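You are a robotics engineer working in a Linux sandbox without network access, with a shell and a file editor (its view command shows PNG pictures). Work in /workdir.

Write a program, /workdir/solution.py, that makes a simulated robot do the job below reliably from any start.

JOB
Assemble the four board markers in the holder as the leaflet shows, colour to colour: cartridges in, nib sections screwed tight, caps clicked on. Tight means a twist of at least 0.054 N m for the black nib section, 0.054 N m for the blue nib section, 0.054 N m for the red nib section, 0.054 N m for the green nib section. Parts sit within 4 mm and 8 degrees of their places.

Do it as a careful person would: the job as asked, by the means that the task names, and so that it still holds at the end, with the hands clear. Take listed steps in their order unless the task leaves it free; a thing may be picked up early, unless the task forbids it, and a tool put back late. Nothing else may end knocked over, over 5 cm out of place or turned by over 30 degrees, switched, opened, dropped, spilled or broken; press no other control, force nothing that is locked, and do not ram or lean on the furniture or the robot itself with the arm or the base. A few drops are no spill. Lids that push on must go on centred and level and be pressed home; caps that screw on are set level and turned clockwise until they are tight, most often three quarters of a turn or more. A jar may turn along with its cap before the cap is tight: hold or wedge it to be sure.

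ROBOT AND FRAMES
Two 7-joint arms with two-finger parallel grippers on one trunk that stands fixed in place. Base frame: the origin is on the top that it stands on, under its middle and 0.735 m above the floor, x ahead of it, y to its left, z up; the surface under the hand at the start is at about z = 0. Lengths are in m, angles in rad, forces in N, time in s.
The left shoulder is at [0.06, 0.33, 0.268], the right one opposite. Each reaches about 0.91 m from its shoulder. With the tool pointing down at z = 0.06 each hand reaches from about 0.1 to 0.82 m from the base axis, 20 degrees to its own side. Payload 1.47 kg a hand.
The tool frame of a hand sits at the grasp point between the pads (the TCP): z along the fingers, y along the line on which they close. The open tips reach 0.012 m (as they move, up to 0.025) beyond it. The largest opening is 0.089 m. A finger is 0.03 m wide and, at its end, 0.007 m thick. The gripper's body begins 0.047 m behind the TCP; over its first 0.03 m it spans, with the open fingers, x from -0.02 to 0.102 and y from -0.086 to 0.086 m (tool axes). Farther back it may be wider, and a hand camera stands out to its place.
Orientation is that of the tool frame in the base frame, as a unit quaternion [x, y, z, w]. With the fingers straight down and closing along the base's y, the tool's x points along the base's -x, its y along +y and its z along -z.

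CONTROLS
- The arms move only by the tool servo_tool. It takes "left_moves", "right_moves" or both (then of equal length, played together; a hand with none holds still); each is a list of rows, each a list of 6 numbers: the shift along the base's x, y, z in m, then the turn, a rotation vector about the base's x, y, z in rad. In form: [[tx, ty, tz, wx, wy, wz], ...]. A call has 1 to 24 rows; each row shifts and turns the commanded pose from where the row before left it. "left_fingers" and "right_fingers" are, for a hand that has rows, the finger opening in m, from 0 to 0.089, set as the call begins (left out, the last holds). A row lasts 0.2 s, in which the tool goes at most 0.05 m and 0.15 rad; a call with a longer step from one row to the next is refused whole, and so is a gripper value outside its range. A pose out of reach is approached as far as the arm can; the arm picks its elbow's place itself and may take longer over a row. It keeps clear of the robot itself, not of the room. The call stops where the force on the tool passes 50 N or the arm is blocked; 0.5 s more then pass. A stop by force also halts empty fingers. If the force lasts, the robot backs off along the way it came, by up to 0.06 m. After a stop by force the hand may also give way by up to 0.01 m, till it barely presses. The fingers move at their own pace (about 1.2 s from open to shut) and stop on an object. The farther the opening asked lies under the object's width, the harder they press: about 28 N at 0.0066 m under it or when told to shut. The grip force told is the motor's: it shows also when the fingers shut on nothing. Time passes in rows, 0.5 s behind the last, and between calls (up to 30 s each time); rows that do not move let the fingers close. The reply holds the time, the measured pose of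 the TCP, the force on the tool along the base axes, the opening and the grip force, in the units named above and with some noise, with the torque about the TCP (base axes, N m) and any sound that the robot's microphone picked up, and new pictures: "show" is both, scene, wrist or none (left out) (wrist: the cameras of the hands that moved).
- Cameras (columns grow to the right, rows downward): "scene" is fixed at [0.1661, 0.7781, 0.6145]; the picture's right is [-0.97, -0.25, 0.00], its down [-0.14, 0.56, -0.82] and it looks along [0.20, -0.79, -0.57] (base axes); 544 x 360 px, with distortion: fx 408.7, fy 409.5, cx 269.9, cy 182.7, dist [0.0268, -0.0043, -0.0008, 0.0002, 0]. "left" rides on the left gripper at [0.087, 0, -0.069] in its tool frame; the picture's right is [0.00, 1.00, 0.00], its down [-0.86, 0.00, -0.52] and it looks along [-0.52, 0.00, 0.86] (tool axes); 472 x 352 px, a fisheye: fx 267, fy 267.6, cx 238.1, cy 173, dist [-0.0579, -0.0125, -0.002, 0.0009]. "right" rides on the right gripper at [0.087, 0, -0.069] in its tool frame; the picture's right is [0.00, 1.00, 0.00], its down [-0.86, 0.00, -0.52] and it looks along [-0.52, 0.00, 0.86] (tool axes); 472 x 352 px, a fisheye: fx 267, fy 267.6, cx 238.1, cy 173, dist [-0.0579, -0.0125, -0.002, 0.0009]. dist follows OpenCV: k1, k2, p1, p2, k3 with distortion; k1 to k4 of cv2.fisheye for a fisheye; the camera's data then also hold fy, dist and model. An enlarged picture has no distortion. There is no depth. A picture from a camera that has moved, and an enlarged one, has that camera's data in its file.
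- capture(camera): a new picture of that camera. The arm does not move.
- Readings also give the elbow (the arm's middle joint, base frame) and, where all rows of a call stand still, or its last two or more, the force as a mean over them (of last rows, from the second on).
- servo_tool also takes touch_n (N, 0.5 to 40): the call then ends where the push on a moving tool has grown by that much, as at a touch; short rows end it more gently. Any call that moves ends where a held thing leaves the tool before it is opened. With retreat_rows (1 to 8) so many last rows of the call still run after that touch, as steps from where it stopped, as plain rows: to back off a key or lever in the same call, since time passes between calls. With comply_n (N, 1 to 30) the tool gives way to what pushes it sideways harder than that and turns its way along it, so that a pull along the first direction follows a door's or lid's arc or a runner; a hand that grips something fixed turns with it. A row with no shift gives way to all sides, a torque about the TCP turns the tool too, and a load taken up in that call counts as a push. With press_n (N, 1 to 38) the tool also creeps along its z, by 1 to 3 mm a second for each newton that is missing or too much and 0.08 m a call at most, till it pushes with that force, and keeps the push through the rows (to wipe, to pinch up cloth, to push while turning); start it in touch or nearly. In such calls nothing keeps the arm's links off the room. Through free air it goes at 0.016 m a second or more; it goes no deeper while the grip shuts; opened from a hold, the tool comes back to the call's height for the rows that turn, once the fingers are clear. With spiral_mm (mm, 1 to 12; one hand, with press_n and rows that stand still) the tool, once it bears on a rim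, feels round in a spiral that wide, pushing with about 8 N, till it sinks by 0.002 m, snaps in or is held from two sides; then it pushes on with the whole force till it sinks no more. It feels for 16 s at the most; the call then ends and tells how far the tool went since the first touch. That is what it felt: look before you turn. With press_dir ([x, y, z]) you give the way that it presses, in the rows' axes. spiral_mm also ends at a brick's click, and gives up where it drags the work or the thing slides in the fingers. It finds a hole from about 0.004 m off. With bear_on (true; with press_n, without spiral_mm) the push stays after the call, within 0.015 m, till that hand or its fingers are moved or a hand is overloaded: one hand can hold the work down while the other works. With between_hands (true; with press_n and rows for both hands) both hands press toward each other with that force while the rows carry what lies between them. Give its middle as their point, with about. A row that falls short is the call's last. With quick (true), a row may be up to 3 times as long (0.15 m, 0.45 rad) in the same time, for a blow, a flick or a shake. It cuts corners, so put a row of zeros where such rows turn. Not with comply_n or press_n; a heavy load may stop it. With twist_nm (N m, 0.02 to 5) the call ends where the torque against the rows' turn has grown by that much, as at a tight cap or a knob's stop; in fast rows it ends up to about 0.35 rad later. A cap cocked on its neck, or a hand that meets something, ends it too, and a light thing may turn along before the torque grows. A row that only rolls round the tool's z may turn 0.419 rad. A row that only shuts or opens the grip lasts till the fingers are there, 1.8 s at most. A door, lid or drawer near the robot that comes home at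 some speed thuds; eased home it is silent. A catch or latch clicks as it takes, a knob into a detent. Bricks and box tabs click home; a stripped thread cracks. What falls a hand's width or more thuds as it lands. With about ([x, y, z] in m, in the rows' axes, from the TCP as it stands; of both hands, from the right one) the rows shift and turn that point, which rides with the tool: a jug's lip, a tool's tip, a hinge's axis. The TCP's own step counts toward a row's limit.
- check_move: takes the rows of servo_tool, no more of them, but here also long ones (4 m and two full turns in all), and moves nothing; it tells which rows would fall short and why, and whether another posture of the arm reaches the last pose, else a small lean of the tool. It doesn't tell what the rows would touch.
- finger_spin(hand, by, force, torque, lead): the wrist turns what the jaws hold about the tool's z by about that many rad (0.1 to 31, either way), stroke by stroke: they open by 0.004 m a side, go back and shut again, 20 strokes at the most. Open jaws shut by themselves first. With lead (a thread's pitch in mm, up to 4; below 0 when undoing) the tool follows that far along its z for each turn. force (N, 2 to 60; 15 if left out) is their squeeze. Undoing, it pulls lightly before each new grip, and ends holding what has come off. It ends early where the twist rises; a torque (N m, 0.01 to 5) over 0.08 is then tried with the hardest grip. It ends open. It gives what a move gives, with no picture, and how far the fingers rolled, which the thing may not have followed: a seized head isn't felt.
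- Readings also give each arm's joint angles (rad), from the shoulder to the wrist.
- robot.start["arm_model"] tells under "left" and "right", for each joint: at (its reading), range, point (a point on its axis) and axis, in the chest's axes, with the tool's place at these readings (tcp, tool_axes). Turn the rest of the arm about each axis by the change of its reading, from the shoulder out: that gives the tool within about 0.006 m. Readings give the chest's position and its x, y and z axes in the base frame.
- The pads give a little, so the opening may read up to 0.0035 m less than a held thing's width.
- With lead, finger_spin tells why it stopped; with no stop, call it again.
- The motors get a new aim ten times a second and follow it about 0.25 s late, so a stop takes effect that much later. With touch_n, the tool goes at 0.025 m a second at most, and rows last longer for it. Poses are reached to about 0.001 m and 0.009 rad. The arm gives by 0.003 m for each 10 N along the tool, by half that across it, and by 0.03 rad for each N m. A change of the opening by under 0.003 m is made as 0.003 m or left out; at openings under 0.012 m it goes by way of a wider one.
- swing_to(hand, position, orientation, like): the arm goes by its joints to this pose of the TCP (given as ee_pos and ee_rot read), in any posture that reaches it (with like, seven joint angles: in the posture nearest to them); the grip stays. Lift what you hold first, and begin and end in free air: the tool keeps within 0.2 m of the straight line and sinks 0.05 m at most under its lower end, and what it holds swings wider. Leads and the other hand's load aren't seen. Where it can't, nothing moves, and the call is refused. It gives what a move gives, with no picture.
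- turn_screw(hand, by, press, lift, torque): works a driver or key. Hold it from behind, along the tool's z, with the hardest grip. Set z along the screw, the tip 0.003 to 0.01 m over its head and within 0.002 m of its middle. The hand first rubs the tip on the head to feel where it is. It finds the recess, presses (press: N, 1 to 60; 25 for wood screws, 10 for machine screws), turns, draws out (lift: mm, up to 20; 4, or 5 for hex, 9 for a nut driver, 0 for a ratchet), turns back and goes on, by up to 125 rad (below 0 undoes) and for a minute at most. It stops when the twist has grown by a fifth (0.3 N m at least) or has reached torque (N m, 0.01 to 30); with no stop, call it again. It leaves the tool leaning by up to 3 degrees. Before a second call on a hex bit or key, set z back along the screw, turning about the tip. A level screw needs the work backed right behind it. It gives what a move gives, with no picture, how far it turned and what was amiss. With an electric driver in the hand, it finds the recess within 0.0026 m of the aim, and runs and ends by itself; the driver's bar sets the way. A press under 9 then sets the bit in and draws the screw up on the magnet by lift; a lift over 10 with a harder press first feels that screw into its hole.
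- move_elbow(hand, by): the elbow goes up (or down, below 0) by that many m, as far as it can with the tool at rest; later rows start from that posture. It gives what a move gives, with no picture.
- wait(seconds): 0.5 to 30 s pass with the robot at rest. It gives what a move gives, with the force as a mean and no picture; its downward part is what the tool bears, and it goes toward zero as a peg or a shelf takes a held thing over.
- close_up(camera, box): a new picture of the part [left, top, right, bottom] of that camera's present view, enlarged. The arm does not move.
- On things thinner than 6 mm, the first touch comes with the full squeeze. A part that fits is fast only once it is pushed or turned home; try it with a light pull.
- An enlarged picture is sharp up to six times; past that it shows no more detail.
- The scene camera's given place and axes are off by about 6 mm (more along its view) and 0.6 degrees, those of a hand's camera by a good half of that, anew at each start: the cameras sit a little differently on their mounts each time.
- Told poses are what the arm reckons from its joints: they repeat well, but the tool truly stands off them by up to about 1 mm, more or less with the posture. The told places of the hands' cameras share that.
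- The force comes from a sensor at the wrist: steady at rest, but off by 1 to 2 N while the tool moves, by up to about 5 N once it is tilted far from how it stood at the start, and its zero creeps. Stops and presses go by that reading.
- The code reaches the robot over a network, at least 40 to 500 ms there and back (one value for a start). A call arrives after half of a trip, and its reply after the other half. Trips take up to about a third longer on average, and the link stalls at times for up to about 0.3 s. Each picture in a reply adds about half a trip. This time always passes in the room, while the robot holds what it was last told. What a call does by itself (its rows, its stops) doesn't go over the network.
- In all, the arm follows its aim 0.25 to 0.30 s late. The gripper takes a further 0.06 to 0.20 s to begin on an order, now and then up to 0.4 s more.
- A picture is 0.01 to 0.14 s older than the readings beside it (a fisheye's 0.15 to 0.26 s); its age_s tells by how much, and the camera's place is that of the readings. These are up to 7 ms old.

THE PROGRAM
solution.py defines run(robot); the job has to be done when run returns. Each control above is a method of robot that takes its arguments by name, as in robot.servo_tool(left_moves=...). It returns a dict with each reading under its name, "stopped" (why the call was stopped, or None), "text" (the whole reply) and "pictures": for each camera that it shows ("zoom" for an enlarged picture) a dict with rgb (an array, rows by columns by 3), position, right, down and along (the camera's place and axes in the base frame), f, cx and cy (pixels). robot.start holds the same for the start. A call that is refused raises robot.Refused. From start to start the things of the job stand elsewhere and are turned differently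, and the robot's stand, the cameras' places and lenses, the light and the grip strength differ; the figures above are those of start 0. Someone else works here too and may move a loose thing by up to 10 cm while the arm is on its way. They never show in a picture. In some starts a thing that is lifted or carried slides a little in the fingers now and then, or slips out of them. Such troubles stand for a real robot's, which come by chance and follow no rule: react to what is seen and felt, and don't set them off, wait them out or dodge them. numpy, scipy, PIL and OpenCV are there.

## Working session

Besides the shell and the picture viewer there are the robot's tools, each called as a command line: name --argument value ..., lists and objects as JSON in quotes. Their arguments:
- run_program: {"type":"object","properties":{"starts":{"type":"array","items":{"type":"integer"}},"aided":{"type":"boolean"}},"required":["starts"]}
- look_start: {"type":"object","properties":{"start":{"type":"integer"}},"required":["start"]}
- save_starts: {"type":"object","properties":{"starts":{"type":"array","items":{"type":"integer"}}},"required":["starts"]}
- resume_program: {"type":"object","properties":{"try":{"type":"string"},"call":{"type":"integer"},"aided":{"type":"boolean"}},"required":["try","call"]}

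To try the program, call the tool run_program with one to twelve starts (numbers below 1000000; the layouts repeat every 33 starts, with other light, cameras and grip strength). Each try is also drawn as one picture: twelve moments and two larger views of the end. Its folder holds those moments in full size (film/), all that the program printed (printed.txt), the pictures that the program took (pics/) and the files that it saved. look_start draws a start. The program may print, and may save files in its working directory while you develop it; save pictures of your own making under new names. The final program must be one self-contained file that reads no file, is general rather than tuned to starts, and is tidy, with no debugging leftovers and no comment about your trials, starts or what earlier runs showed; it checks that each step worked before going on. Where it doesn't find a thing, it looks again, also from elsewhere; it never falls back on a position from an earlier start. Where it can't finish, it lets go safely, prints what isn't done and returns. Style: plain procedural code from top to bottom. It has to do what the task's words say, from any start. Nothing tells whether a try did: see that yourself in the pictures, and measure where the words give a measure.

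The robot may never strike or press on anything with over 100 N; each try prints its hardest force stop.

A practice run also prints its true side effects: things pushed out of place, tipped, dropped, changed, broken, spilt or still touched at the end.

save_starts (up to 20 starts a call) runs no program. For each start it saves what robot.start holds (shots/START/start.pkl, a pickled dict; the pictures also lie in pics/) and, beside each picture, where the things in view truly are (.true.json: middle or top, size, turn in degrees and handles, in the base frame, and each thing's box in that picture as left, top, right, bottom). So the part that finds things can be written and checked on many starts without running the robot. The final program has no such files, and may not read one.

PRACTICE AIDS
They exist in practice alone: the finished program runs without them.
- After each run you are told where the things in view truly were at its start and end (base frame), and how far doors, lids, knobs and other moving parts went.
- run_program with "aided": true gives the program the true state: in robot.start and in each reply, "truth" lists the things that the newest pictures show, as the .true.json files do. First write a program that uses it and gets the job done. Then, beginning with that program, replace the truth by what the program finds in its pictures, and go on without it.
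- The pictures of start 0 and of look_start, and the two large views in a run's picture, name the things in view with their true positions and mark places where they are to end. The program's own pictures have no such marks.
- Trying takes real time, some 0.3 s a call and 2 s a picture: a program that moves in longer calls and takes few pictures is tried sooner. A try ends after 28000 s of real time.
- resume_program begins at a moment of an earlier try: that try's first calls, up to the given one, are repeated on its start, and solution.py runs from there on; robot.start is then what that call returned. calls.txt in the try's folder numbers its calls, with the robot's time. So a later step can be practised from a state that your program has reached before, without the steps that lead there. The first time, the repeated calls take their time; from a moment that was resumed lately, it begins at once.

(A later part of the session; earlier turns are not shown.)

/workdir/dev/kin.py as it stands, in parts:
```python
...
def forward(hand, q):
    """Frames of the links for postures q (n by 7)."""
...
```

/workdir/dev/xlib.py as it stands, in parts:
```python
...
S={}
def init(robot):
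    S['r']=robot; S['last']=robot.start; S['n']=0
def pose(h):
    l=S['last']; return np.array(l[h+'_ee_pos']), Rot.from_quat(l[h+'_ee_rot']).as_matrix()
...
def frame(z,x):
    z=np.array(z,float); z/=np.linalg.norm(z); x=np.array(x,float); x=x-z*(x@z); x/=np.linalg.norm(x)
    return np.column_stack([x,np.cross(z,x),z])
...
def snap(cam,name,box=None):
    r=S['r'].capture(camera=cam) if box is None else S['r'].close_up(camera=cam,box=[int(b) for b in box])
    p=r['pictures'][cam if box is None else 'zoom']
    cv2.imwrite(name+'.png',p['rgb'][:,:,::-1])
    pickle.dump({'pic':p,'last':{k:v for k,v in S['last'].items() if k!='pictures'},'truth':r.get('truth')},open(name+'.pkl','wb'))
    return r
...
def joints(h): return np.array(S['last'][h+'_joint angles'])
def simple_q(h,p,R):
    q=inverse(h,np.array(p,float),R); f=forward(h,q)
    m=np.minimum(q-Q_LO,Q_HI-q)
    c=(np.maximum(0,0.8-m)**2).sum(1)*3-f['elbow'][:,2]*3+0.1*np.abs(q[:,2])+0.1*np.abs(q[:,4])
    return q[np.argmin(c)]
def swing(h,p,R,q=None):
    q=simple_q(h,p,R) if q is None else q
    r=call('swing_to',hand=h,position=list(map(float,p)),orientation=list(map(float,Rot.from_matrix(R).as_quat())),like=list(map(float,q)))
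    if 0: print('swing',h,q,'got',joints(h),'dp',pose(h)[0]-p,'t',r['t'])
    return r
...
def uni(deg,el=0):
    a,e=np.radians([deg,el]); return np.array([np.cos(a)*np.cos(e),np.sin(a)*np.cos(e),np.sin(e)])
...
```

View /workdir/tmp/m.png

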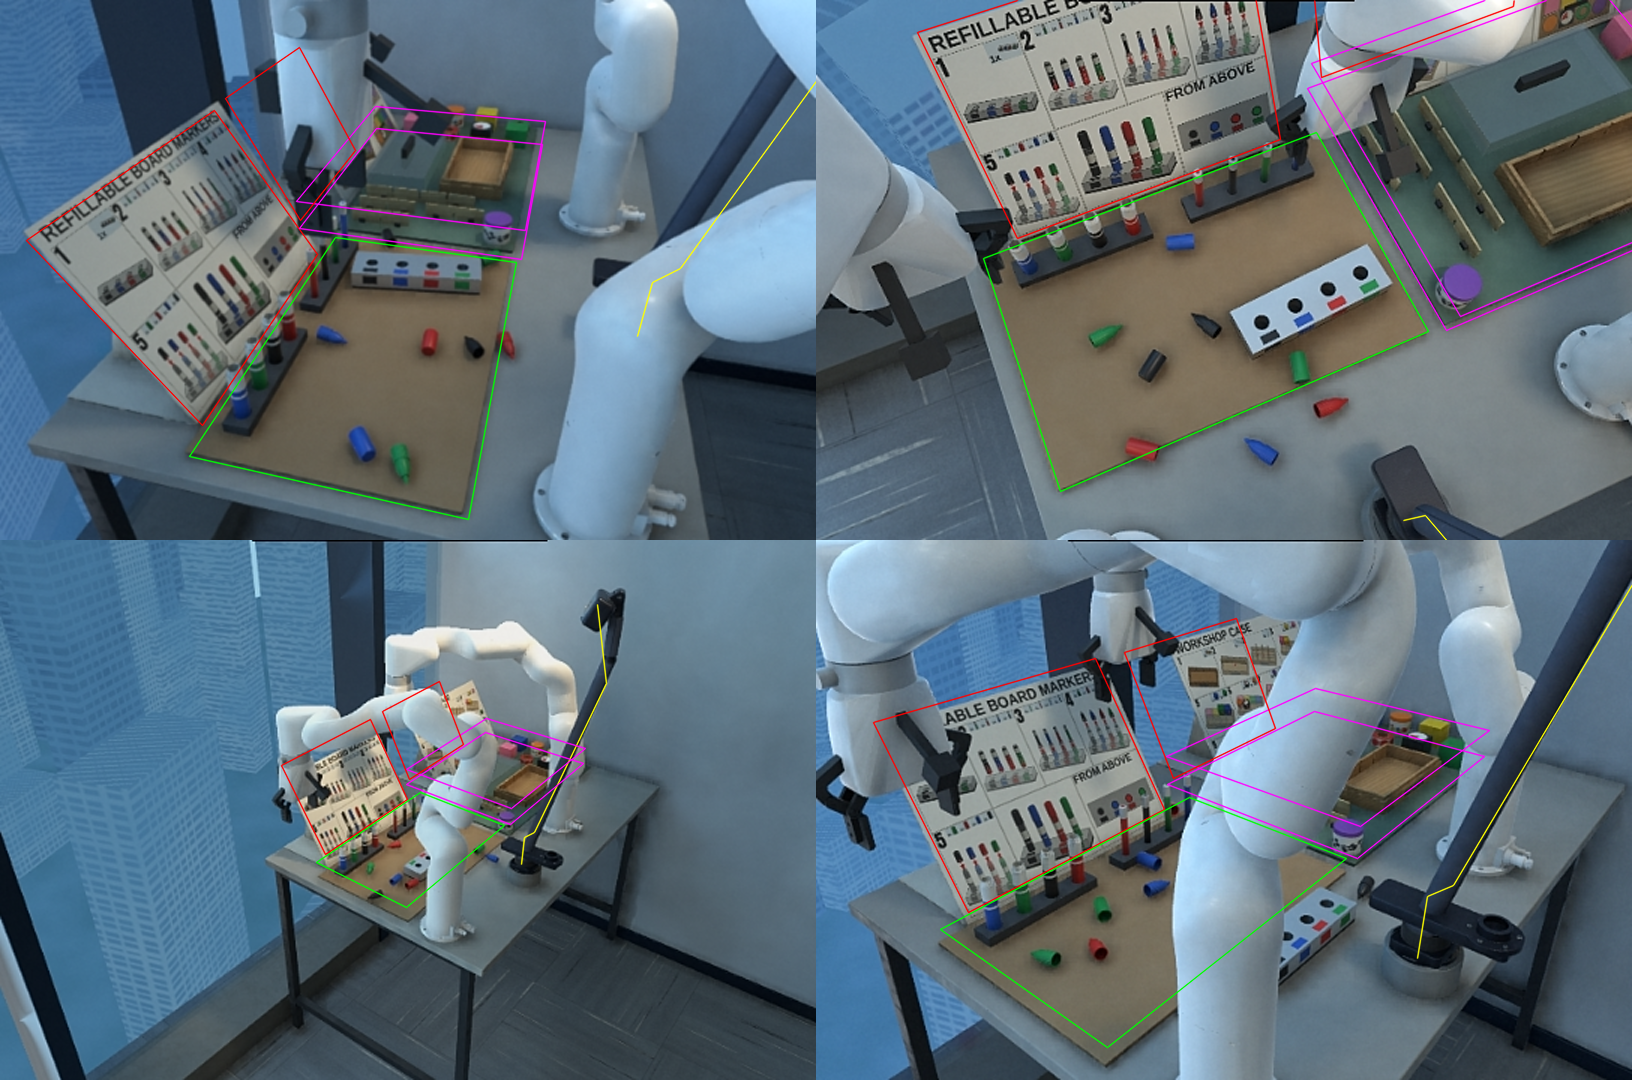

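```bash
cd /workdir; ls; wc -l dev/*.py; ls runs | tail -30
```

```text
dev
pics
runs
shots
solution.py
start0
tmp
  73 dev/kin.py
  10 dev/mont.py
  81 dev/xlib.py
 164 total
002_start1
004_start10
005_start10
006_start1
007_start1
008_start1
009_start1
010_start1
011_start1
012_start1
013_start1
014_start1
015_start1
016_start1
017_start1
018_start1
019_start1
```

```bash
cd /workdir; cat dev/kin.py; cat dev/xlib.py; cat dev/x.sh; cat dev/mont.py
```

```text
# ---------------------------------------------------------------- arm kinematics
SHOULDER = {'left': np.array([0.06, 0.33, 0.268]), 'right': np.array([0.06, -0.33, 0.268])}
SIGN = {'left': np.array([-1, 1, -1, 1, -1, 1, -1.0]), 'right': np.ones(7)}
Q_LO = np.array([-3.054, -2.024, -3.054, -0.052, -3.054, -1.658, -3.054])
Q_HI = np.array([3.054, 2.059, 3.054, 3.159, 3.054, 3.106, 3.054])
UPPER = np.array([0.0525, 0, 0.293])
FORE = np.array([-0.0775, 0, 0.3425])
WRIST = np.array([-0.076, 0, 0.247])
TOOL0 = np.diag([-1.0, -1.0, 1.0])


def turn_about(axis, a):
    """Rotation matrices by the angles a about the axis 0, 1 or 2."""
    a = np.asarray(a, float)
    i, j = (axis + 1) % 3, (axis + 2) % 3
    m = np.zeros(a.shape + (3, 3))
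    m[..., axis, axis] = 1
    m[..., i, i] = m[..., j, j] = np.cos(a)
    m[..., j, i] = np.sin(a)
    m[..., i, j] = -np.sin(a)
    return m


def unit(v):
    v = np.asarray(v, float)
    return v / np.maximum(np.linalg.norm(v, axis=-1, keepdims=True), 1e-12)


def forward(hand, q):
    """Frames of the links for postures q (n by 7)."""
    q = np.atleast_2d(q) * SIGN[hand]
    r3 = turn_about(2, q[:, 0]) @ turn_about(1, q[:, 1]) @ turn_about(2, q[:, 2])
    r4 = r3 @ turn_about(1, q[:, 3])
    r5 = r4 @ turn_about(2, q[:, 4])
    r6 = r5 @ turn_about(1, q[:, 5])
    elbow = SHOULDER[hand] + r3 @ UPPER
    wrist = elbow + r4 @ FORE
    return dict(r3=r3, r4=r4, r5=r5, r6=r6, elbow=elbow, wrist=wrist, p=wrist + r6 @ WRIST,
                R=r6 @ turn_about(2, q[:, 6]) @ TOOL0)


def inverse(hand, p, R, q7=np.linspace(-3.0, 3.0, 101)):
    """All postures within the joints' ranges that reach the pose, one family for each last joint angle."""
    q7 = np.asarray(q7, float) * SIGN[hand][6]
    r6 = R @ TOOL0 @ turn_about(2, -q7)
    w = p - r6 @ WRIST - SHOULDER[hand]
    la, lb = np.linalg.norm(UPPER), np.linalg.norm(FORE)
    c = ((w * w).sum(1) - la * la - lb * lb) / (2 * la * lb)
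    q4 = np.arccos(np.clip(c, -1, 1)) + np.arctan2(UPPER[0], UPPER[2]) - np.arctan2(FORE[0], FORE[2])
    r4 = turn_about(1, q4)
    v = unit(UPPER + r4 @ FORE)
    side = np.cross([0, 1.0, 0], v)
    n, y6 = unit(w), r6[:, :, 1]
    ny = (n * y6).sum(1)
    e1 = y6 - n * ny[:, None]
    k = -(r4[:, :, 2] * v).sum(1) * ny / ((r4[:, :, 2] * side).sum(1) * np.linalg.norm(e1, axis=1) + 1e-12)
    ok = (np.abs(c) < 1) & (np.abs(k) < 1)
    if not ok.any():
        return np.zeros((0, 7))
    q7, r6, q4, r4, v, side, n, e1, k = (a[ok] for a in (q7, r6, q4, r4, v, side, n, unit(e1), k))
    out = []
    for s in (1, -1):
        e = k[:, None] * e1 + s * np.sqrt(1 - k * k)[:, None] * np.cross(n, e1)
        r3 = np.stack([n, e, np.cross(n, e)], 2) @ np.stack([v, side, np.cross(v, side)], 1)
        m = np.swapaxes(r3 @ r4, 1, 2) @ r6
        q5 = np.arctan2(-m[:, 0, 1], m[:, 1, 1])
        q6 = np.arctan2(-m[:, 2, 0], m[:, 2, 2])
        q6 = np.where(q6 < -2.4, q6 + 2 * np.pi, q6)
        for t in (1, -1):
            out.append(np.stack([np.arctan2(t * r3[:, 1, 2], t * r3[:, 0, 2]), t * np.arccos(np.clip(r3[:, 2, 2], -1, 1)),
                                 np.arctan2(t * r3[:, 2, 1], -t * r3[:, 2, 0]), q4, q5, q6, q7], 1))
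    q = np.concatenate(out) * SIGN[hand]
    return q[((q > Q_LO) & (q < Q_HI)).all(1)]
import numpy as np, cv2, pickle, time
from scipy.spatial.transform import Rotation as Rot
np.set_printoptions(precision=4, suppress=True, linewidth=160)
S={}
def init(robot):
    S['r']=robot; S['last']=robot.start; S['n']=0
def pose(h):
    l=S['last']; return np.array(l[h+'_ee_pos']), Rot.from_quat(l[h+'_ee_rot']).as_matrix()
def call(name,**k):
    r=getattr(S['r'],name)(**k)
    if 'left_ee_pos' in r: S['last']=r
    return r
def frame(z,x):
    z=np.array(z,float); z/=np.linalg.norm(z); x=np.array(x,float); x=x-z*(x@z); x/=np.linalg.norm(x)
    return np.column_stack([x,np.cross(z,x),z])
def down(a_deg):
    a=np.radians(a_deg); return frame([0,0,-1],[np.cos(a),np.sin(a),0])
def rep(h,r,tag=''):
    print(tag,'t',r['t'],np.array(r[h+'_ee_pos']),'F',r[h+'_ft_force'],'T',r[h+'_wrist_torque'],'w',r[h+'_grip_width'],r[h+'_grasp_force'],'stop',(r['stopped'] or '')[:50])
    ex=[l for l in r['text'].split('\n') if not l.startswith(('left_','right_','chest','t:','left joints','right joints','stopped in row'))]
    if ex: print('    ',' | '.join(ex)[:600])
def go(h,p=None,R=None,w=None,step=0.045,astep=0.14,**k):
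    p0,R0=pose(h)
    p=p0 if p is None else np.array(p,float); R=R0 if R is None else R
    d=p-p0; rv=Rot.from_matrix(R@R0.T).as_rotvec()
    n=int(max(1,np.ceil(np.linalg.norm(d)/step),np.ceil(np.linalg.norm(rv)/astep)))
    row=list(map(float,np.r_[d,rv]/n))
    while n>0:
        m=min(n,24); n-=m
        a={h+'_moves':[row]*m}
        if w is not None: a[h+'_fingers']=w
        r=call('servo_tool',**a,**k)
        if r['stopped']: break
    return r
def rel(h,d,n=1,w=None,rv=(0,0,0),**k):
    a={h+'_moves':[list(map(float,np.r_[d,rv]/n))]*n}
    if w is not None: a[h+'_fingers']=w
    return call('servo_tool',**a,**k)
def grip(h,w): return rel(h,[0,0,0],w=w)
def snap(cam,name,box=None):
    r=S['r'].capture(camera=cam) if box is None else S['r'].close_up(camera=cam,box=[int(b) for b in box])
    p=r['pictures'][cam if box is None else 'zoom']
    cv2.imwrite(name+'.png',p['rgb'][:,:,::-1])
    pickle.dump({'pic':p,'last':{k:v for k,v in S['last'].items() if k!='pictures'},'truth':r.get('truth')},open(name+'.pkl','wb'))
    return r
def truth(r=None):
    return {t['name']:t for t in (r or S['r'].start).get('truth',[])}
def joints(h): return np.array(S['last'][h+'_joint angles'])
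def simple_q(h,p,R):
    q=inverse(h,np.array(p,float),R); f=forward(h,q)
    m=np.minimum(q-Q_LO,Q_HI-q)
    c=(np.maximum(0,0.8-m)**2).sum(1)*3-f['elbow'][:,2]*3+0.1*np.abs(q[:,2])+0.1*np.abs(q[:,4])
    return q[np.argmin(c)]
def swing(h,p,R,q=None):
    q=simple_q(h,p,R) if q is None else q
    r=call('swing_to',hand=h,position=list(map(float,p)),orientation=list(map(float,Rot.from_matrix(R).as_quat())),like=list(map(float,q)))
    if 0: print('swing',h,q,'got',joints(h),'dp',pose(h)[0]-p,'t',r['t'])
    return r
CAMP=np.array([0.087,0,-0.069]); CAMA=np.array([-0.518,0,0.8555])
def look_pose(target,along,up,dist):
    # tool pose whose camera looks along 'along' at target; 'up' ~ tool x
    C=frame(along,up); a=np.arctan2(0.518,0.8555)
    R=C@Rot.from_rotvec([0,a,0]).as_matrix()
    return np.array(target)-C[:,2]*dist-R@CAMP,R
def fish(p,X):
    d=np.array(X)-p['position']; x,y,z=d@p['right'],d@p['down'],d@p['along']
    r=np.hypot(x,y); th=np.arctan2(r,z); k=p['dist']; td=th*(1+k[0]*th**2+k[1]*th**4+k[2]*th**6+k[3]*th**8)
    return np.array([p['cx']+p['f']*td*x/r,p['cy']+p['fy']*td*y/r])
def zoom(h,name,X,half):
    p=S['r'].capture(camera=h)['pictures'][h]; u=fish(p,X); s=half*267/np.linalg.norm(np.array(X)-p['position'])
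    return snap(h,name,[u[0]-s,u[1]-s,u[0]+s,u[1]+s])
def uni(deg,el=0):
    a,e=np.radians([deg,el]); return np.array([np.cos(a)*np.cos(e),np.sin(a)*np.cos(e),np.sin(e)])
def tr(h,*names):
    T=truth(S['r'].capture(camera=h))
    print('   TRUE',[(n,T[n]['centre'],T[n]['yaw'],T[n]['tilt'],T[n]['foot_top_z']) for n in names if n in T])
def swings(h,p,R,n=3):
    q1=simple_q(h,p,R); q0=joints(h)
    for i in range(1,n):
        q=q0+(q1-q0)*i/n; f=forward(h,q); print('via',f['p'][0]); swing(h,f['p'][0],f['R'][0],q)
    swing(h,p,R,q1)
#!/bin/bash
# usage: dev/x.sh < experiment
cd /workdir; cat dev/xlib.py dev/kin.py - > solution.py
import sys,cv2,numpy as np
cols=int(sys.argv[1]); fs=sys.argv[2:]
ims=[cv2.imread(f) for f in fs]
H=max(i.shape[0] for i in ims); W=max(i.shape[1] for i in ims)
out=[]
for f,i in zip(fs,ims):
    c=np.zeros((H,W,3),np.uint8); c[:i.shape[0],:i.shape[1]]=i
    cv2.putText(c,f.split('/')[-1][:-4],(4,14),0,.5,(0,255,255),1); out.append(c)
while len(out)%cols: out.append(np.zeros((H,W,3),np.uint8))
cv2.imwrite('/workdir/tmp/m.png',np.vstack([np.hstack(out[i:i+cols]) for i in range(0,len(out),cols)]))
```

```bash
cd /workdir; python3 dev/mont.py 3 start0/pics/000_scene.png start0/pics/000_left.png start0/pics/000_right.png; tail -5 runs/019_start1/calls.txt; tail -22 runs/018_start1/calls.txt | cut -c1-220; sed -n '155,400p' solution.py; cat shots/1/pics/*scene.true.json | head -60
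```

```text
308 357.0 s capture
309 358.9 s servo_tool
310 358.9 s capture
311 359.0 s close_up
312 360.6 s swing_to
290 332.0 s servo_tool
291 333.6 s wait
292 334.4 s servo_tool
293 335.9 s wait
294 336.8 s servo_tool
295 338.3 s wait
296 338.4 s capture
297 339.6 s servo_tool
298 340.9 s servo_tool
299 342.1 s servo_tool
300 343.5 s servo_tool
301 344.7 s servo_tool
302 346.3 s swing_to
303 350.2 s swing_to
304 351.1 s servo_tool
305 352.6 s servo_tool
306 354.2 s servo_tool
307 356.0 s servo_tool
308 356.1 s capture
309 358.8 s servo_tool
310 358.8 s capture
311 358.9 s close_up
def run(robot):
    init(robot); h='left'; g='right'; Z=np.array([0,0,1.])
    ub=np.array([-0.7078,-0.0074,-0.7063]); bb=np.array([0.0071,0.0002,0.0339])
    al=np.arccos(-ub[2]); az=uni(160)
    R2=frame(-np.cos(al)*Z+np.sin(al)*az,-Z)
    top=np.array([0.367,0.15,0.117]); p2=top-R2@bb
    swing(h,[0.25,0.5,0.3],down(0))
    swings(g,p2+[0,0,0.12],R2); go(g,p2+[0,0,0.033],R2); zoom(g,'k2',top+[0,0,0.025],0.03)
    for i in range(20):
        r=rel(g,[0,0,-0.002],n=1,touch_n=3)
        if i>12 or r['stopped']: rep(g,r,'down %.4f'%(pose(g)[0][2]-p2[2]))
        if r['stopped'] or r[g+'_ft_force'][2]>2.5: break
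    rep(g,grip(g,0.036)); rel(g,-0.05*R2[:,2],n=3)
    zoom(g,'k3',top+[0,0,0.01],0.03); tr(g,'black marker cap')
    rel(g,[0,0,0.1],n=3); swings(g,[0.3,-0.25,0.3],down(0))
    grip(h,0.0); swing(h,[0.367,0.15,0.24],down(0))
    go(h,[0.367,0.15,0.19]); rep(h,rel(h,[0,0,-0.02],n=10,touch_n=2),'touch')
    for i in range(14):
        r=rel(h,[0,0,-0.001]); rep(h,r)
        if r['left_ft_force'][2]>36: break
    rel(h,[0,0,0.04],n=2); grip(h,0.036); tr(h,'black marker cap'); zoom(h,'k4',top+[0,0,0.01],0.03)
{"time_s": 0.0, "things": [{"name": "marker holder", "centre": [0.367, 0.075, 0.024], "size": [0.21, 0.064, 0.032], "yaw": -90.0, "tilt": 0, "foot_top_z": [0.008, 0.04], "box": [270, 185, 322, 233]}, {"name": "black barrel", "centre": [0.487, 0.215, 0.055], "size": [0.02, 0.02, 0.093], "yaw": -90.0, "tilt": 0, "foot_top_z": [0.008, 0.101], "box": [233, 189, 242, 216]}, {"name": "black ink cartridge", "centre": [0.487, 0.015, 0.06], "size": [0.012, 0.012, 0.103], "yaw": -90.0, "tilt": 0, "foot_top_z": [0.008, 0.111], "box": [281, 161, 284, 188]}, {"name": "blue barrel", "centre": [0.487, 0.315, 0.055], "size": [0.02, 0.02, 0.093], "yaw": -90.0, "tilt": 0, "foot_top_z": [0.008, 0.101], "box": [208, 205, 216, 232]}, {"name": "blue ink cartridge", "centre": [0.487, -0.085, 0.06], "size": [0.012, 0.012, 0.103], "yaw": -90.0, "tilt": 0, "foot_top_z": [0.008, 0.111], "box": [300, 149, 305, 175]}, {"name": "red barrel", "centre": [0.487, 0.165, 0.055], "size": [0.02, 0.02, 0.093], "yaw": -90.0, "tilt": 0, "foot_top_z": [0.008, 0.101], "box": [246, 183, 254, 209]}, {"name": "red ink cartridge", "centre": [0.487, 0.065, 0.06], "size": [0.012, 0.012, 0.103], "yaw": -90.0, "tilt": 0, "foot_top_z": [0.008, 0.111], "box": [270, 166, 274, 194]}, {"name": "green barrel", "centre": [0.487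, 0.265, 0.055], "size": [0.02, 0.02, 0.093], "yaw": -90.0, "tilt": 0, "foot_top_z": [0.008, 0.101], "box": [221, 196, 229, 224]}, {"name": "green ink cartridge", "centre": [0.487, -0.035, 0.06], "size": [0.012, 0.012, 0.103], "yaw": -90.0, "tilt": 0, "foot_top_z": [0.008, 0.111], "box": [291, 155, 295, 181]}, {"name": "black nib section", "centre": [0.306, 0.247, 0.017], "size": [0.02, 0.02, 0.046], "yaw": 110.0, "tilt": 98, "foot_top_z": [0.001, 0.032], "box": [272, 241, 290, 250]}, {"name": "black marker cap", "centre": [0.309, 0.013, 0.019], "size": [0.022, 0.022, 0.038], "yaw": -73.0, "tilt": 90, "foot_top_z": [0.005, 0.032]}, {"name": "blue nib section", "centre": [0.181, 0.3, 0.009], "size": [0.02, 0.02, 0.046], "yaw": -170.0, "tilt": 99, "foot_top_z": [-0.007, 0.025], "box": [300, 275, 311, 289]}, {"name": "blue marker cap", "centre": [0.307, 0.316, 0.019], "size": [0.022, 0.022, 0.038], "yaw": -105.0, "tilt": 90, "foot_top_z": [0.005, 0.032], "box": [255, 251, 271, 266]}, {"name": "red nib section", "centre": [0.133, 0.166, 0.009], "size": [0.02, 0.02, 0.046], "yaw": -84.0, "tilt": 98, "foot_top_z": [-0.005, 0.024]}, {"name": "red marker cap", "centre": [0.318, -0.068, 0.019], "size": [0.022, 0.022, 0.038], "yaw": -72.0, "tilt": 90, "foot_top_z": [0.005, 0.032]}, {"name": "green nib section", "centre": [0.349, 0.313, 0.017], "size": [0.02, 0.02, 0.046], "yaw": -40.0, "tilt": 98, "foot_top_z": [0.001, 0.032], "box": [242, 248, 259, 258]}]}
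```

View /workdir/tmp/m.png

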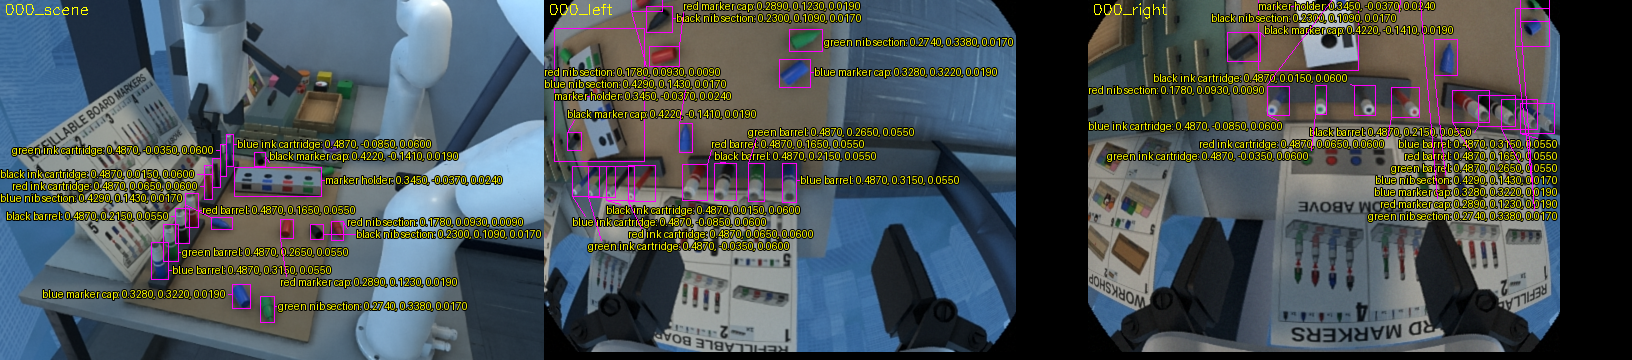

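```bash
cd /workdir; dev/x.sh <<'E'
def trys(robot,h,q,tag):
    f=forward(h,q)
    try:
        swing(h,f['p'][0],f['R'][0],q); print(tag,'ok',q,'got',joints(h),pose(h)[0]); return True
    except robot.Refused as e:
        print(tag,'REF',q,f['p'][0],str(e)[:300]); return False
def run(robot):
    init(robot); h='left'; g='right'; Z=np.array([0,0,1.])
    ub=np.array([-0.7078,-0.0074,-0.7063]); bb=np.array([0.0071,0.0002,0.0339])
    al=np.arccos(-ub[2]); az=uni(160)
    R2=frame(-np.cos(al)*Z+np.sin(al)*az,-Z)
    top=np.array([0.367,0.15,0.117]); p2=top-R2@bb
    q0=joints(g); print(q0,pose(g),joints(h),pose(h)[0]); f=forward(g,q0); print(f['elbow'],f['wrist'])
    q1=simple_q(g,p2+[0,0,0.12],R2); print('q1',q1); f=forward(g,q1); print(f['elbow'],f['wrist'])
    for s in np.linspace(0,1,11):
        f=forward(g,q0+(q1-q0)*s); print(round(s,2),f['p'][0],f['elbow'][0],f['wrist'][0])
    for i in range(1,21):
        if not trys(robot,g,q0+(q1-q0)*i/20,i): break
    snap('scene','s0')
E
```

```text
(no output)
```

resume_program --try "runs/019_start1" --call 312 --aided true

```text
start 1: the program ran to its end; ended at 382 s after 21 calls; force stops 0; side effects: marker black cap is still touched; picture: runs/020_start1/film.png
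truly, at the start (base frame, m): marker holder middle [0.367, 0.075, 0.024], turned -90.0 degrees; black barrel middle [0.487, 0.215, 0.055], turned -90.0 degrees; black ink cartridge middle [0.487, 0.015, 0.06], turned -90.0 degrees; blue barrel middle [0.487, 0.315, 0.055], turned -90.0 degrees; blue ink cartridge middle [0.487, -0.085, 0.06], turned -90.0 degrees; red barrel middle [0.487, 0.165, 0.055], turned -90.0 degrees; red ink cartridge middle [0.487, 0.065, 0.06], turned -90.0 degrees; green barrel middle [0.487, 0.265, 0.055], turned -90.0 degrees; green ink cartridge middle [0.487, -0.035, 0.06], turned -90.0 degrees; black nib section middle [0.306, 0.247, 0.017], turned 110.0 degrees; black marker cap middle [0.309, 0.013, 0.019], turned -73.0 degrees; blue nib section middle [0.181, 0.3, 0.009], turned -170.0 degrees; blue marker cap middle [0.307, 0.316, 0.019], turned -105.0 degrees; red nib section middle [0.133, 0.166, 0.009], turned -84.0 degrees; red marker cap middle [0.318, -0.068, 0.019], turned -72.0 degrees; green nib section middle [0.349, 0.313, 0.017], turned -40.0 degrees
truly, at the end (base frame, m): marker holder middle [0.367, 0.075, 0.024], turned -90.0 degrees; black barrel middle [0.367, 0.15, 0.061], turned -83.0 degrees; blue barrel middle [0.487, 0.315, 0.055], turned -90.0 degrees; blue ink cartridge middle [0.487, -0.085, 0.06], turned -90.0 degrees; red barrel middle [0.487, 0.165, 0.055], turned -90.0 degrees; red ink cartridge middle [0.487, 0.065, 0.06], turned -90.0 degrees; green barrel middle [0.487, 0.265, 0.055], turned -90.0 degrees; green ink cartridge middle [0.487, -0.035, 0.06], turned -90.0 degrees; black nib section middle [0.367, 0.15, 0.122], turned -14.0 degrees; black marker cap middle [0.368, 0.15, 0.256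], turned -41.0 degrees; blue nib section middle [0.181, 0.3, 0.009], turned -170.0 degrees; blue marker cap middle [0.307, 0.316, 0.019], turned -105.0 degrees; red nib section middle [0.133, 0.166, 0.009], turned -84.0 degrees; red marker cap middle [0.318, -0.068, 0.019], turned -72.0 degrees; green nib section middle [0.349, 0.313, 0.017], turned -40.0 degrees; green marker cap middle [0.17, -0.094, 0.011], turned -109.0 degrees
358 -0.455  -0.8517] got [ 1.932  0.073 -0.569  2.155  1.827 -0.447 -0.841] [0.3317 0.1393 0.2695]
4 ok [ 1.7761  0.1025 -0.4511  2.0925  1.768  -0.324  -0.7416] got [ 1.705  0.103 -0.377  2.087  1.77  -0.333 -0.745] [0.3377 0.1767 0.2819]
5 ok [ 1.7092  0.1368 -0.4247  2.0331  1.7003 -0.193  -0.6315] got [ 1.669  0.136 -0.384  2.028  1.716 -0.194 -0.654] [0.3418 0.2105 0.2942]
6 ok [ 1.6422  0.1712 -0.3982  1.9737  1.6326 -0.062  -0.5214] got [ 1.62   0.169 -0.377  1.981  1.611 -0.061 -0.501] [0.3444 0.2394 0.3037]
7 ok [ 1.5752  0.2055 -0.3717  1.9143  1.5648  0.069  -0.4113] got [ 1.576  0.206 -0.374  1.915  1.571  0.072 -0.419] [0.343  0.2665 0.3134]
8 ok [ 1.5083  0.2399 -0.3452  1.855   1.4971  0.2    -0.3012] got [ 1.471  0.237 -0.302  1.855  1.506  0.188 -0.321] [0.3435 0.2866 0.3197]
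9 ok [ 1.4413  0.2743 -0.3188  1.7956  1.4293  0.331  -0.1911] got [ 1.436  0.276 -0.316  1.794  1.419  0.333 -0.182] [0.342  0.3036 0.3234]
10 ok [ 1.3743  0.3086 -0.2923  1.7362  1.3616  0.462  -0.081 ] got [ 1.339  0.307 -0.25   1.737  1.356  0.45  -0.086] [0.3398 0.3148 0.3242]
11 ok [ 1.3073  0.343  -0.2658  1.6768  1.2939  0.593   0.0291] got [ 1.304  0.344 -0.262  1.676  1.292  0.59   0.024] [0.3388 0.3206 0.3227]
12 ok [ 1.2404  0.3774 -0.2394  1.6175  1.2261  0.724   0.1392] got [ 1.213  0.372 -0.199  1.623  1.21   0.703  0.145] [0.3377 0.321  0.3189]
13 ok [ 1.1734  0.4117 -0.2129  1.5581  1.1584  0.855   0.2493] got [ 1.173  0.412 -0.211  1.559  1.157  0.855  0.253] [0.3383 0.3161 0.3128]
14 ok [ 1.1064  0.4461 -0.1864  1.4987  1.0906  0.9861  0.3594] got [ 1.096  0.443 -0.171  1.501  1.084  0.981  0.358] [0.3406 0.3055 0.3061]
15 ok [ 1.0395  0.4804 -0.16    1.4393  1.0229  1.1171  0.4695] got [ 1.058  0.485 -0.185  1.433  1.033  1.127  0.469] [0.345  0.2903 0.2978]
16 ok [ 0.9725  0.5148 -0.1335  1.3799  0.9552  1.2481  0.5796] got [ 0.972  0.511 -0.131  1.386  0.956  1.243  0.574] [0.3498 0.2696 0.2897]
17 ok [ 0.9055  0.5492 -0.107   1.3206  0.8874  1.3791  0.6897] got [ 0.932  0.548 -0.145  1.325  0.908  1.386  0.681] [0.3571 0.2441 0.2822]
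18 ok [ 0.8386  0.5835 -0.0806  1.2612  0.8197  1.5101  0.7998] got [ 0.85   0.585 -0.098  1.258  0.827  1.517  0.796] [0.3655 0.2143 0.2753]
19 ok [ 0.7716  0.6179 -0.0541  1.2018  0.7519  1.6411  0.9099] got [ 0.808  0.625 -0.112  1.192  0.784  1.662  0.897] [0.3747 0.1811 0.2694]
20 ok [ 0.7046  0.6523 -0.0276  1.1424  0.6842  1.7721  1.02  ] got [0.686 0.646 0.003 1.154 0.668 1.759 1.025] [0.3842 0.1436 0.2657]
```

```bash
cd /workdir; head -24 runs/020_start1/printed.txt | cut -c1-250; cat runs/020_start1/calls.txt | tail -23 | tr '\n' ';'; cat runs/019_start1/printed.txt | cut -c1-400 | head -30
```

```text
[ 2.044 -0.035 -0.557  2.33   2.039 -0.848 -1.182] (array([0.2988, 0.0101, 0.2378]), array([[ 0.6745,  0.2961,  0.6763],
       [ 0.2081, -0.9552,  0.2106],
       [ 0.7083, -0.0013, -0.7059]])) [-0.695 -0.784 -0.028  2.48  -0.016  1.449 -0.714] [0.2498 0.5005 0.2995]
[[ 0.0691 -0.2868  0.5624]] [[0.0915 0.0193 0.3919]]
q1 [ 0.7046  0.6523 -0.0276  1.1424  0.6842  1.7721  1.02  ]
[[ 0.2282 -0.1889  0.469 ]] [[0.5007 0.0326 0.4686]]
0.0 [0.2989 0.0105 0.2379] [ 0.0691 -0.2868  0.5624] [0.0915 0.0193 0.3919]
0.1 [0.3229 0.0983 0.2576] [ 0.0653 -0.2689  0.5593] [0.1196 0.043  0.4074]
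0.2 [0.3377 0.1764 0.2824] [ 0.0667 -0.25    0.5546] [0.1508 0.0636 0.4208]
0.3 [0.3436 0.2406 0.305 ] [ 0.0733 -0.2312  0.5485] [0.1853 0.0806 0.4321]
0.4 [0.3431 0.2874 0.3199] [ 0.0851 -0.2137  0.5409] [0.2232 0.0935 0.4415]
0.5 [0.34   0.3146 0.3245] [ 0.1016 -0.1987  0.5319] [0.2643 0.1013 0.449 ]
0.6 [0.3384 0.3208 0.3189] [ 0.1222 -0.1871  0.5216] [0.3084 0.1031 0.4549]
0.7 [0.3414 0.3055 0.306 ] [ 0.1462 -0.1797  0.5101] [0.355  0.0981 0.4596]
0.8 [0.3505 0.2694 0.2898] [ 0.1725 -0.1773  0.4974] [0.4033 0.0852 0.4633]
0.9 [0.3657 0.2145 0.2751] [ 0.2003 -0.1803  0.4837] [0.4523 0.0636 0.4662]
1.0 [0.3849 0.1437 0.266 ] [ 0.2282 -0.1889  0.469 ] [0.5007 0.0326 0.4686]
1 ok [ 1.977  -0.0006 -0.5305  2.2706  1.9713 -0.717  -1.0719] got [ 2.005  0.007 -0.559  2.264  1.979 -0.719 -1.075] [0.3116 0.0557 0.2468]
2 ok [ 1.9101  0.0337 -0.5041  2.2112  1.9035 -0.586  -0.9618] got [ 1.967  0.038 -0.562  2.206  1.913 -0.583 -0.969] [0.3225 0.0985 0.2574]
3 ok [ 1.8431  0.0681 -0.4776  2.1519  1.8358 -0.455  -0.8517] got [ 1.932  0.073 -0.569  2.155  1.827 -0.447 -0.841] [0.3317 0.1393 0.2695]
4 ok [ 1.7761  0.1025 -0.4511  2.0925  1.768  -0.324  -0.7416] got [ 1.705  0.103 -0.377  2.087  1.77  -0.333 -0.745] [0.3377 0.1767 0.2819]
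5 ok [ 1.7092  0.1368 -0.4247  2.0331  1.7003 -0.193  -0.6315] got [ 1.669  0.136 -0.384  2.028  1.716 -0.194 -0.654] [0.3418 0.2105 0.2942]
6 ok [ 1.6422  0.1712 -0.3982  1.9737  1.6326 -0.062  -0.5214] got [ 1.62   0.169 -0.377  1.981  1.611 -0.061 -0.501] [0.3444 0.2394 0.3037]
7 ok [ 1.5752  0.2055 -0.3717  1.9143  1.5648  0.069  -0.4113] got [ 1.576  0.206 -0.374  1.915  1.571  0.072 -0.419] [0.343  0.2665 0.3134]
311 359.0 s close_up;312 360.6 s swing_to;313 361.6 s swing_to;314 362.6 s swing_to;315 363.6 s swing_to;316 364.6 s swing_to;317 366.4 s swing_to;318 367.6 s swing_to;319 368.5 s swing_to;320 369.5 s swing_to;321 371.3 s swing_to;322 372.3 s swing_to;323 373.2 s swing_to;324 374.2 s swing_to;325 375.2 s swing_to;326 376.2 s swing_to;327 377.1 s swing_to;328 378.3 s swing_to;329 379.3 s swing_to;330 380.2 s swing_to;331 381.2 s swing_to;332 382.2 s swing_to;333 382.2 s capture;via [0.344  0.2583 0.311 ]
Traceback (most recent call last):
  File "solution.py", line 162, in run
    swings(g,p2+[0,0,0.12],R2); go(g,p2+[0,0,0.033],R2); zoom(g,'k2',top+[0,0,0.025],0.03)
    ~~~~~~^^^^^^^^^^^^^^^^^^^^
  File "solution.py", line 80, in swings
    q=q0+(q1-q0)*i/n; f=forward(h,q); print('via',f['p'][0]); swing(h,f['p'][0],f['R'][0],q)
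                                                              ~~~~~^^^^^^^^^^^^^^^^^^^^^^^^^
  File "solution.py", line 56, in swing
    r=call('swing_to',hand=h,position=list(map(float,p)),orientation=list(map(float,Rot.from_matrix(R).as_quat())),like=list(map(float,q)))
  File "solution.py", line 10, in call
    r=getattr(S['r'],name)(**k)
Refused: it found no way there; nothing moved
```

```bash
cd /workdir; dev/x.sh <<'E'
def trys(robot,h,q,tag):
    f=forward(h,q)
    try:
        swing(h,f['p'][0],f['R'][0],q); print(tag,'ok',q,'got',joints(h),S['last']['t']); return True
    except robot.Refused as e:
        print(tag,'REF',q,str(e)[:100]); return False
def creep(robot,h,q1):
    q0=joints(h); n=int(np.abs(q1-q0).max()/0.12)+1
    for i in range(1,n+1):
        f=forward(h,q0+(q1-q0)*i/n)
        try: swing(h,f['p'][0],f['R'][0],q0+(q1-q0)*i/n)
        except robot.Refused as e: print('creep refused',i,n)
def run(robot):
    init(robot); h='left'; g='right'; Z=np.array([0,0,1.])
    q0=joints(g); q1=np.array([ 0.7046,0.6523,-0.0276,1.1424,0.6842,1.7721,1.02])
    for s in (1,0.6,0.4,0.333,0.3,0.25,0.2,0.15,0.1):
        if trys(robot,g,q0+(q1-q0)*s,s): break
    for s in (1,0.6,0.4,0.333):
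        if trys(robot,g,q0+(q1-q0)*s,s): break
    print(robot.check_move(right_moves=[[0,0,0.01,0,0,0]])['text'])
E
```

```text
(no output)
```

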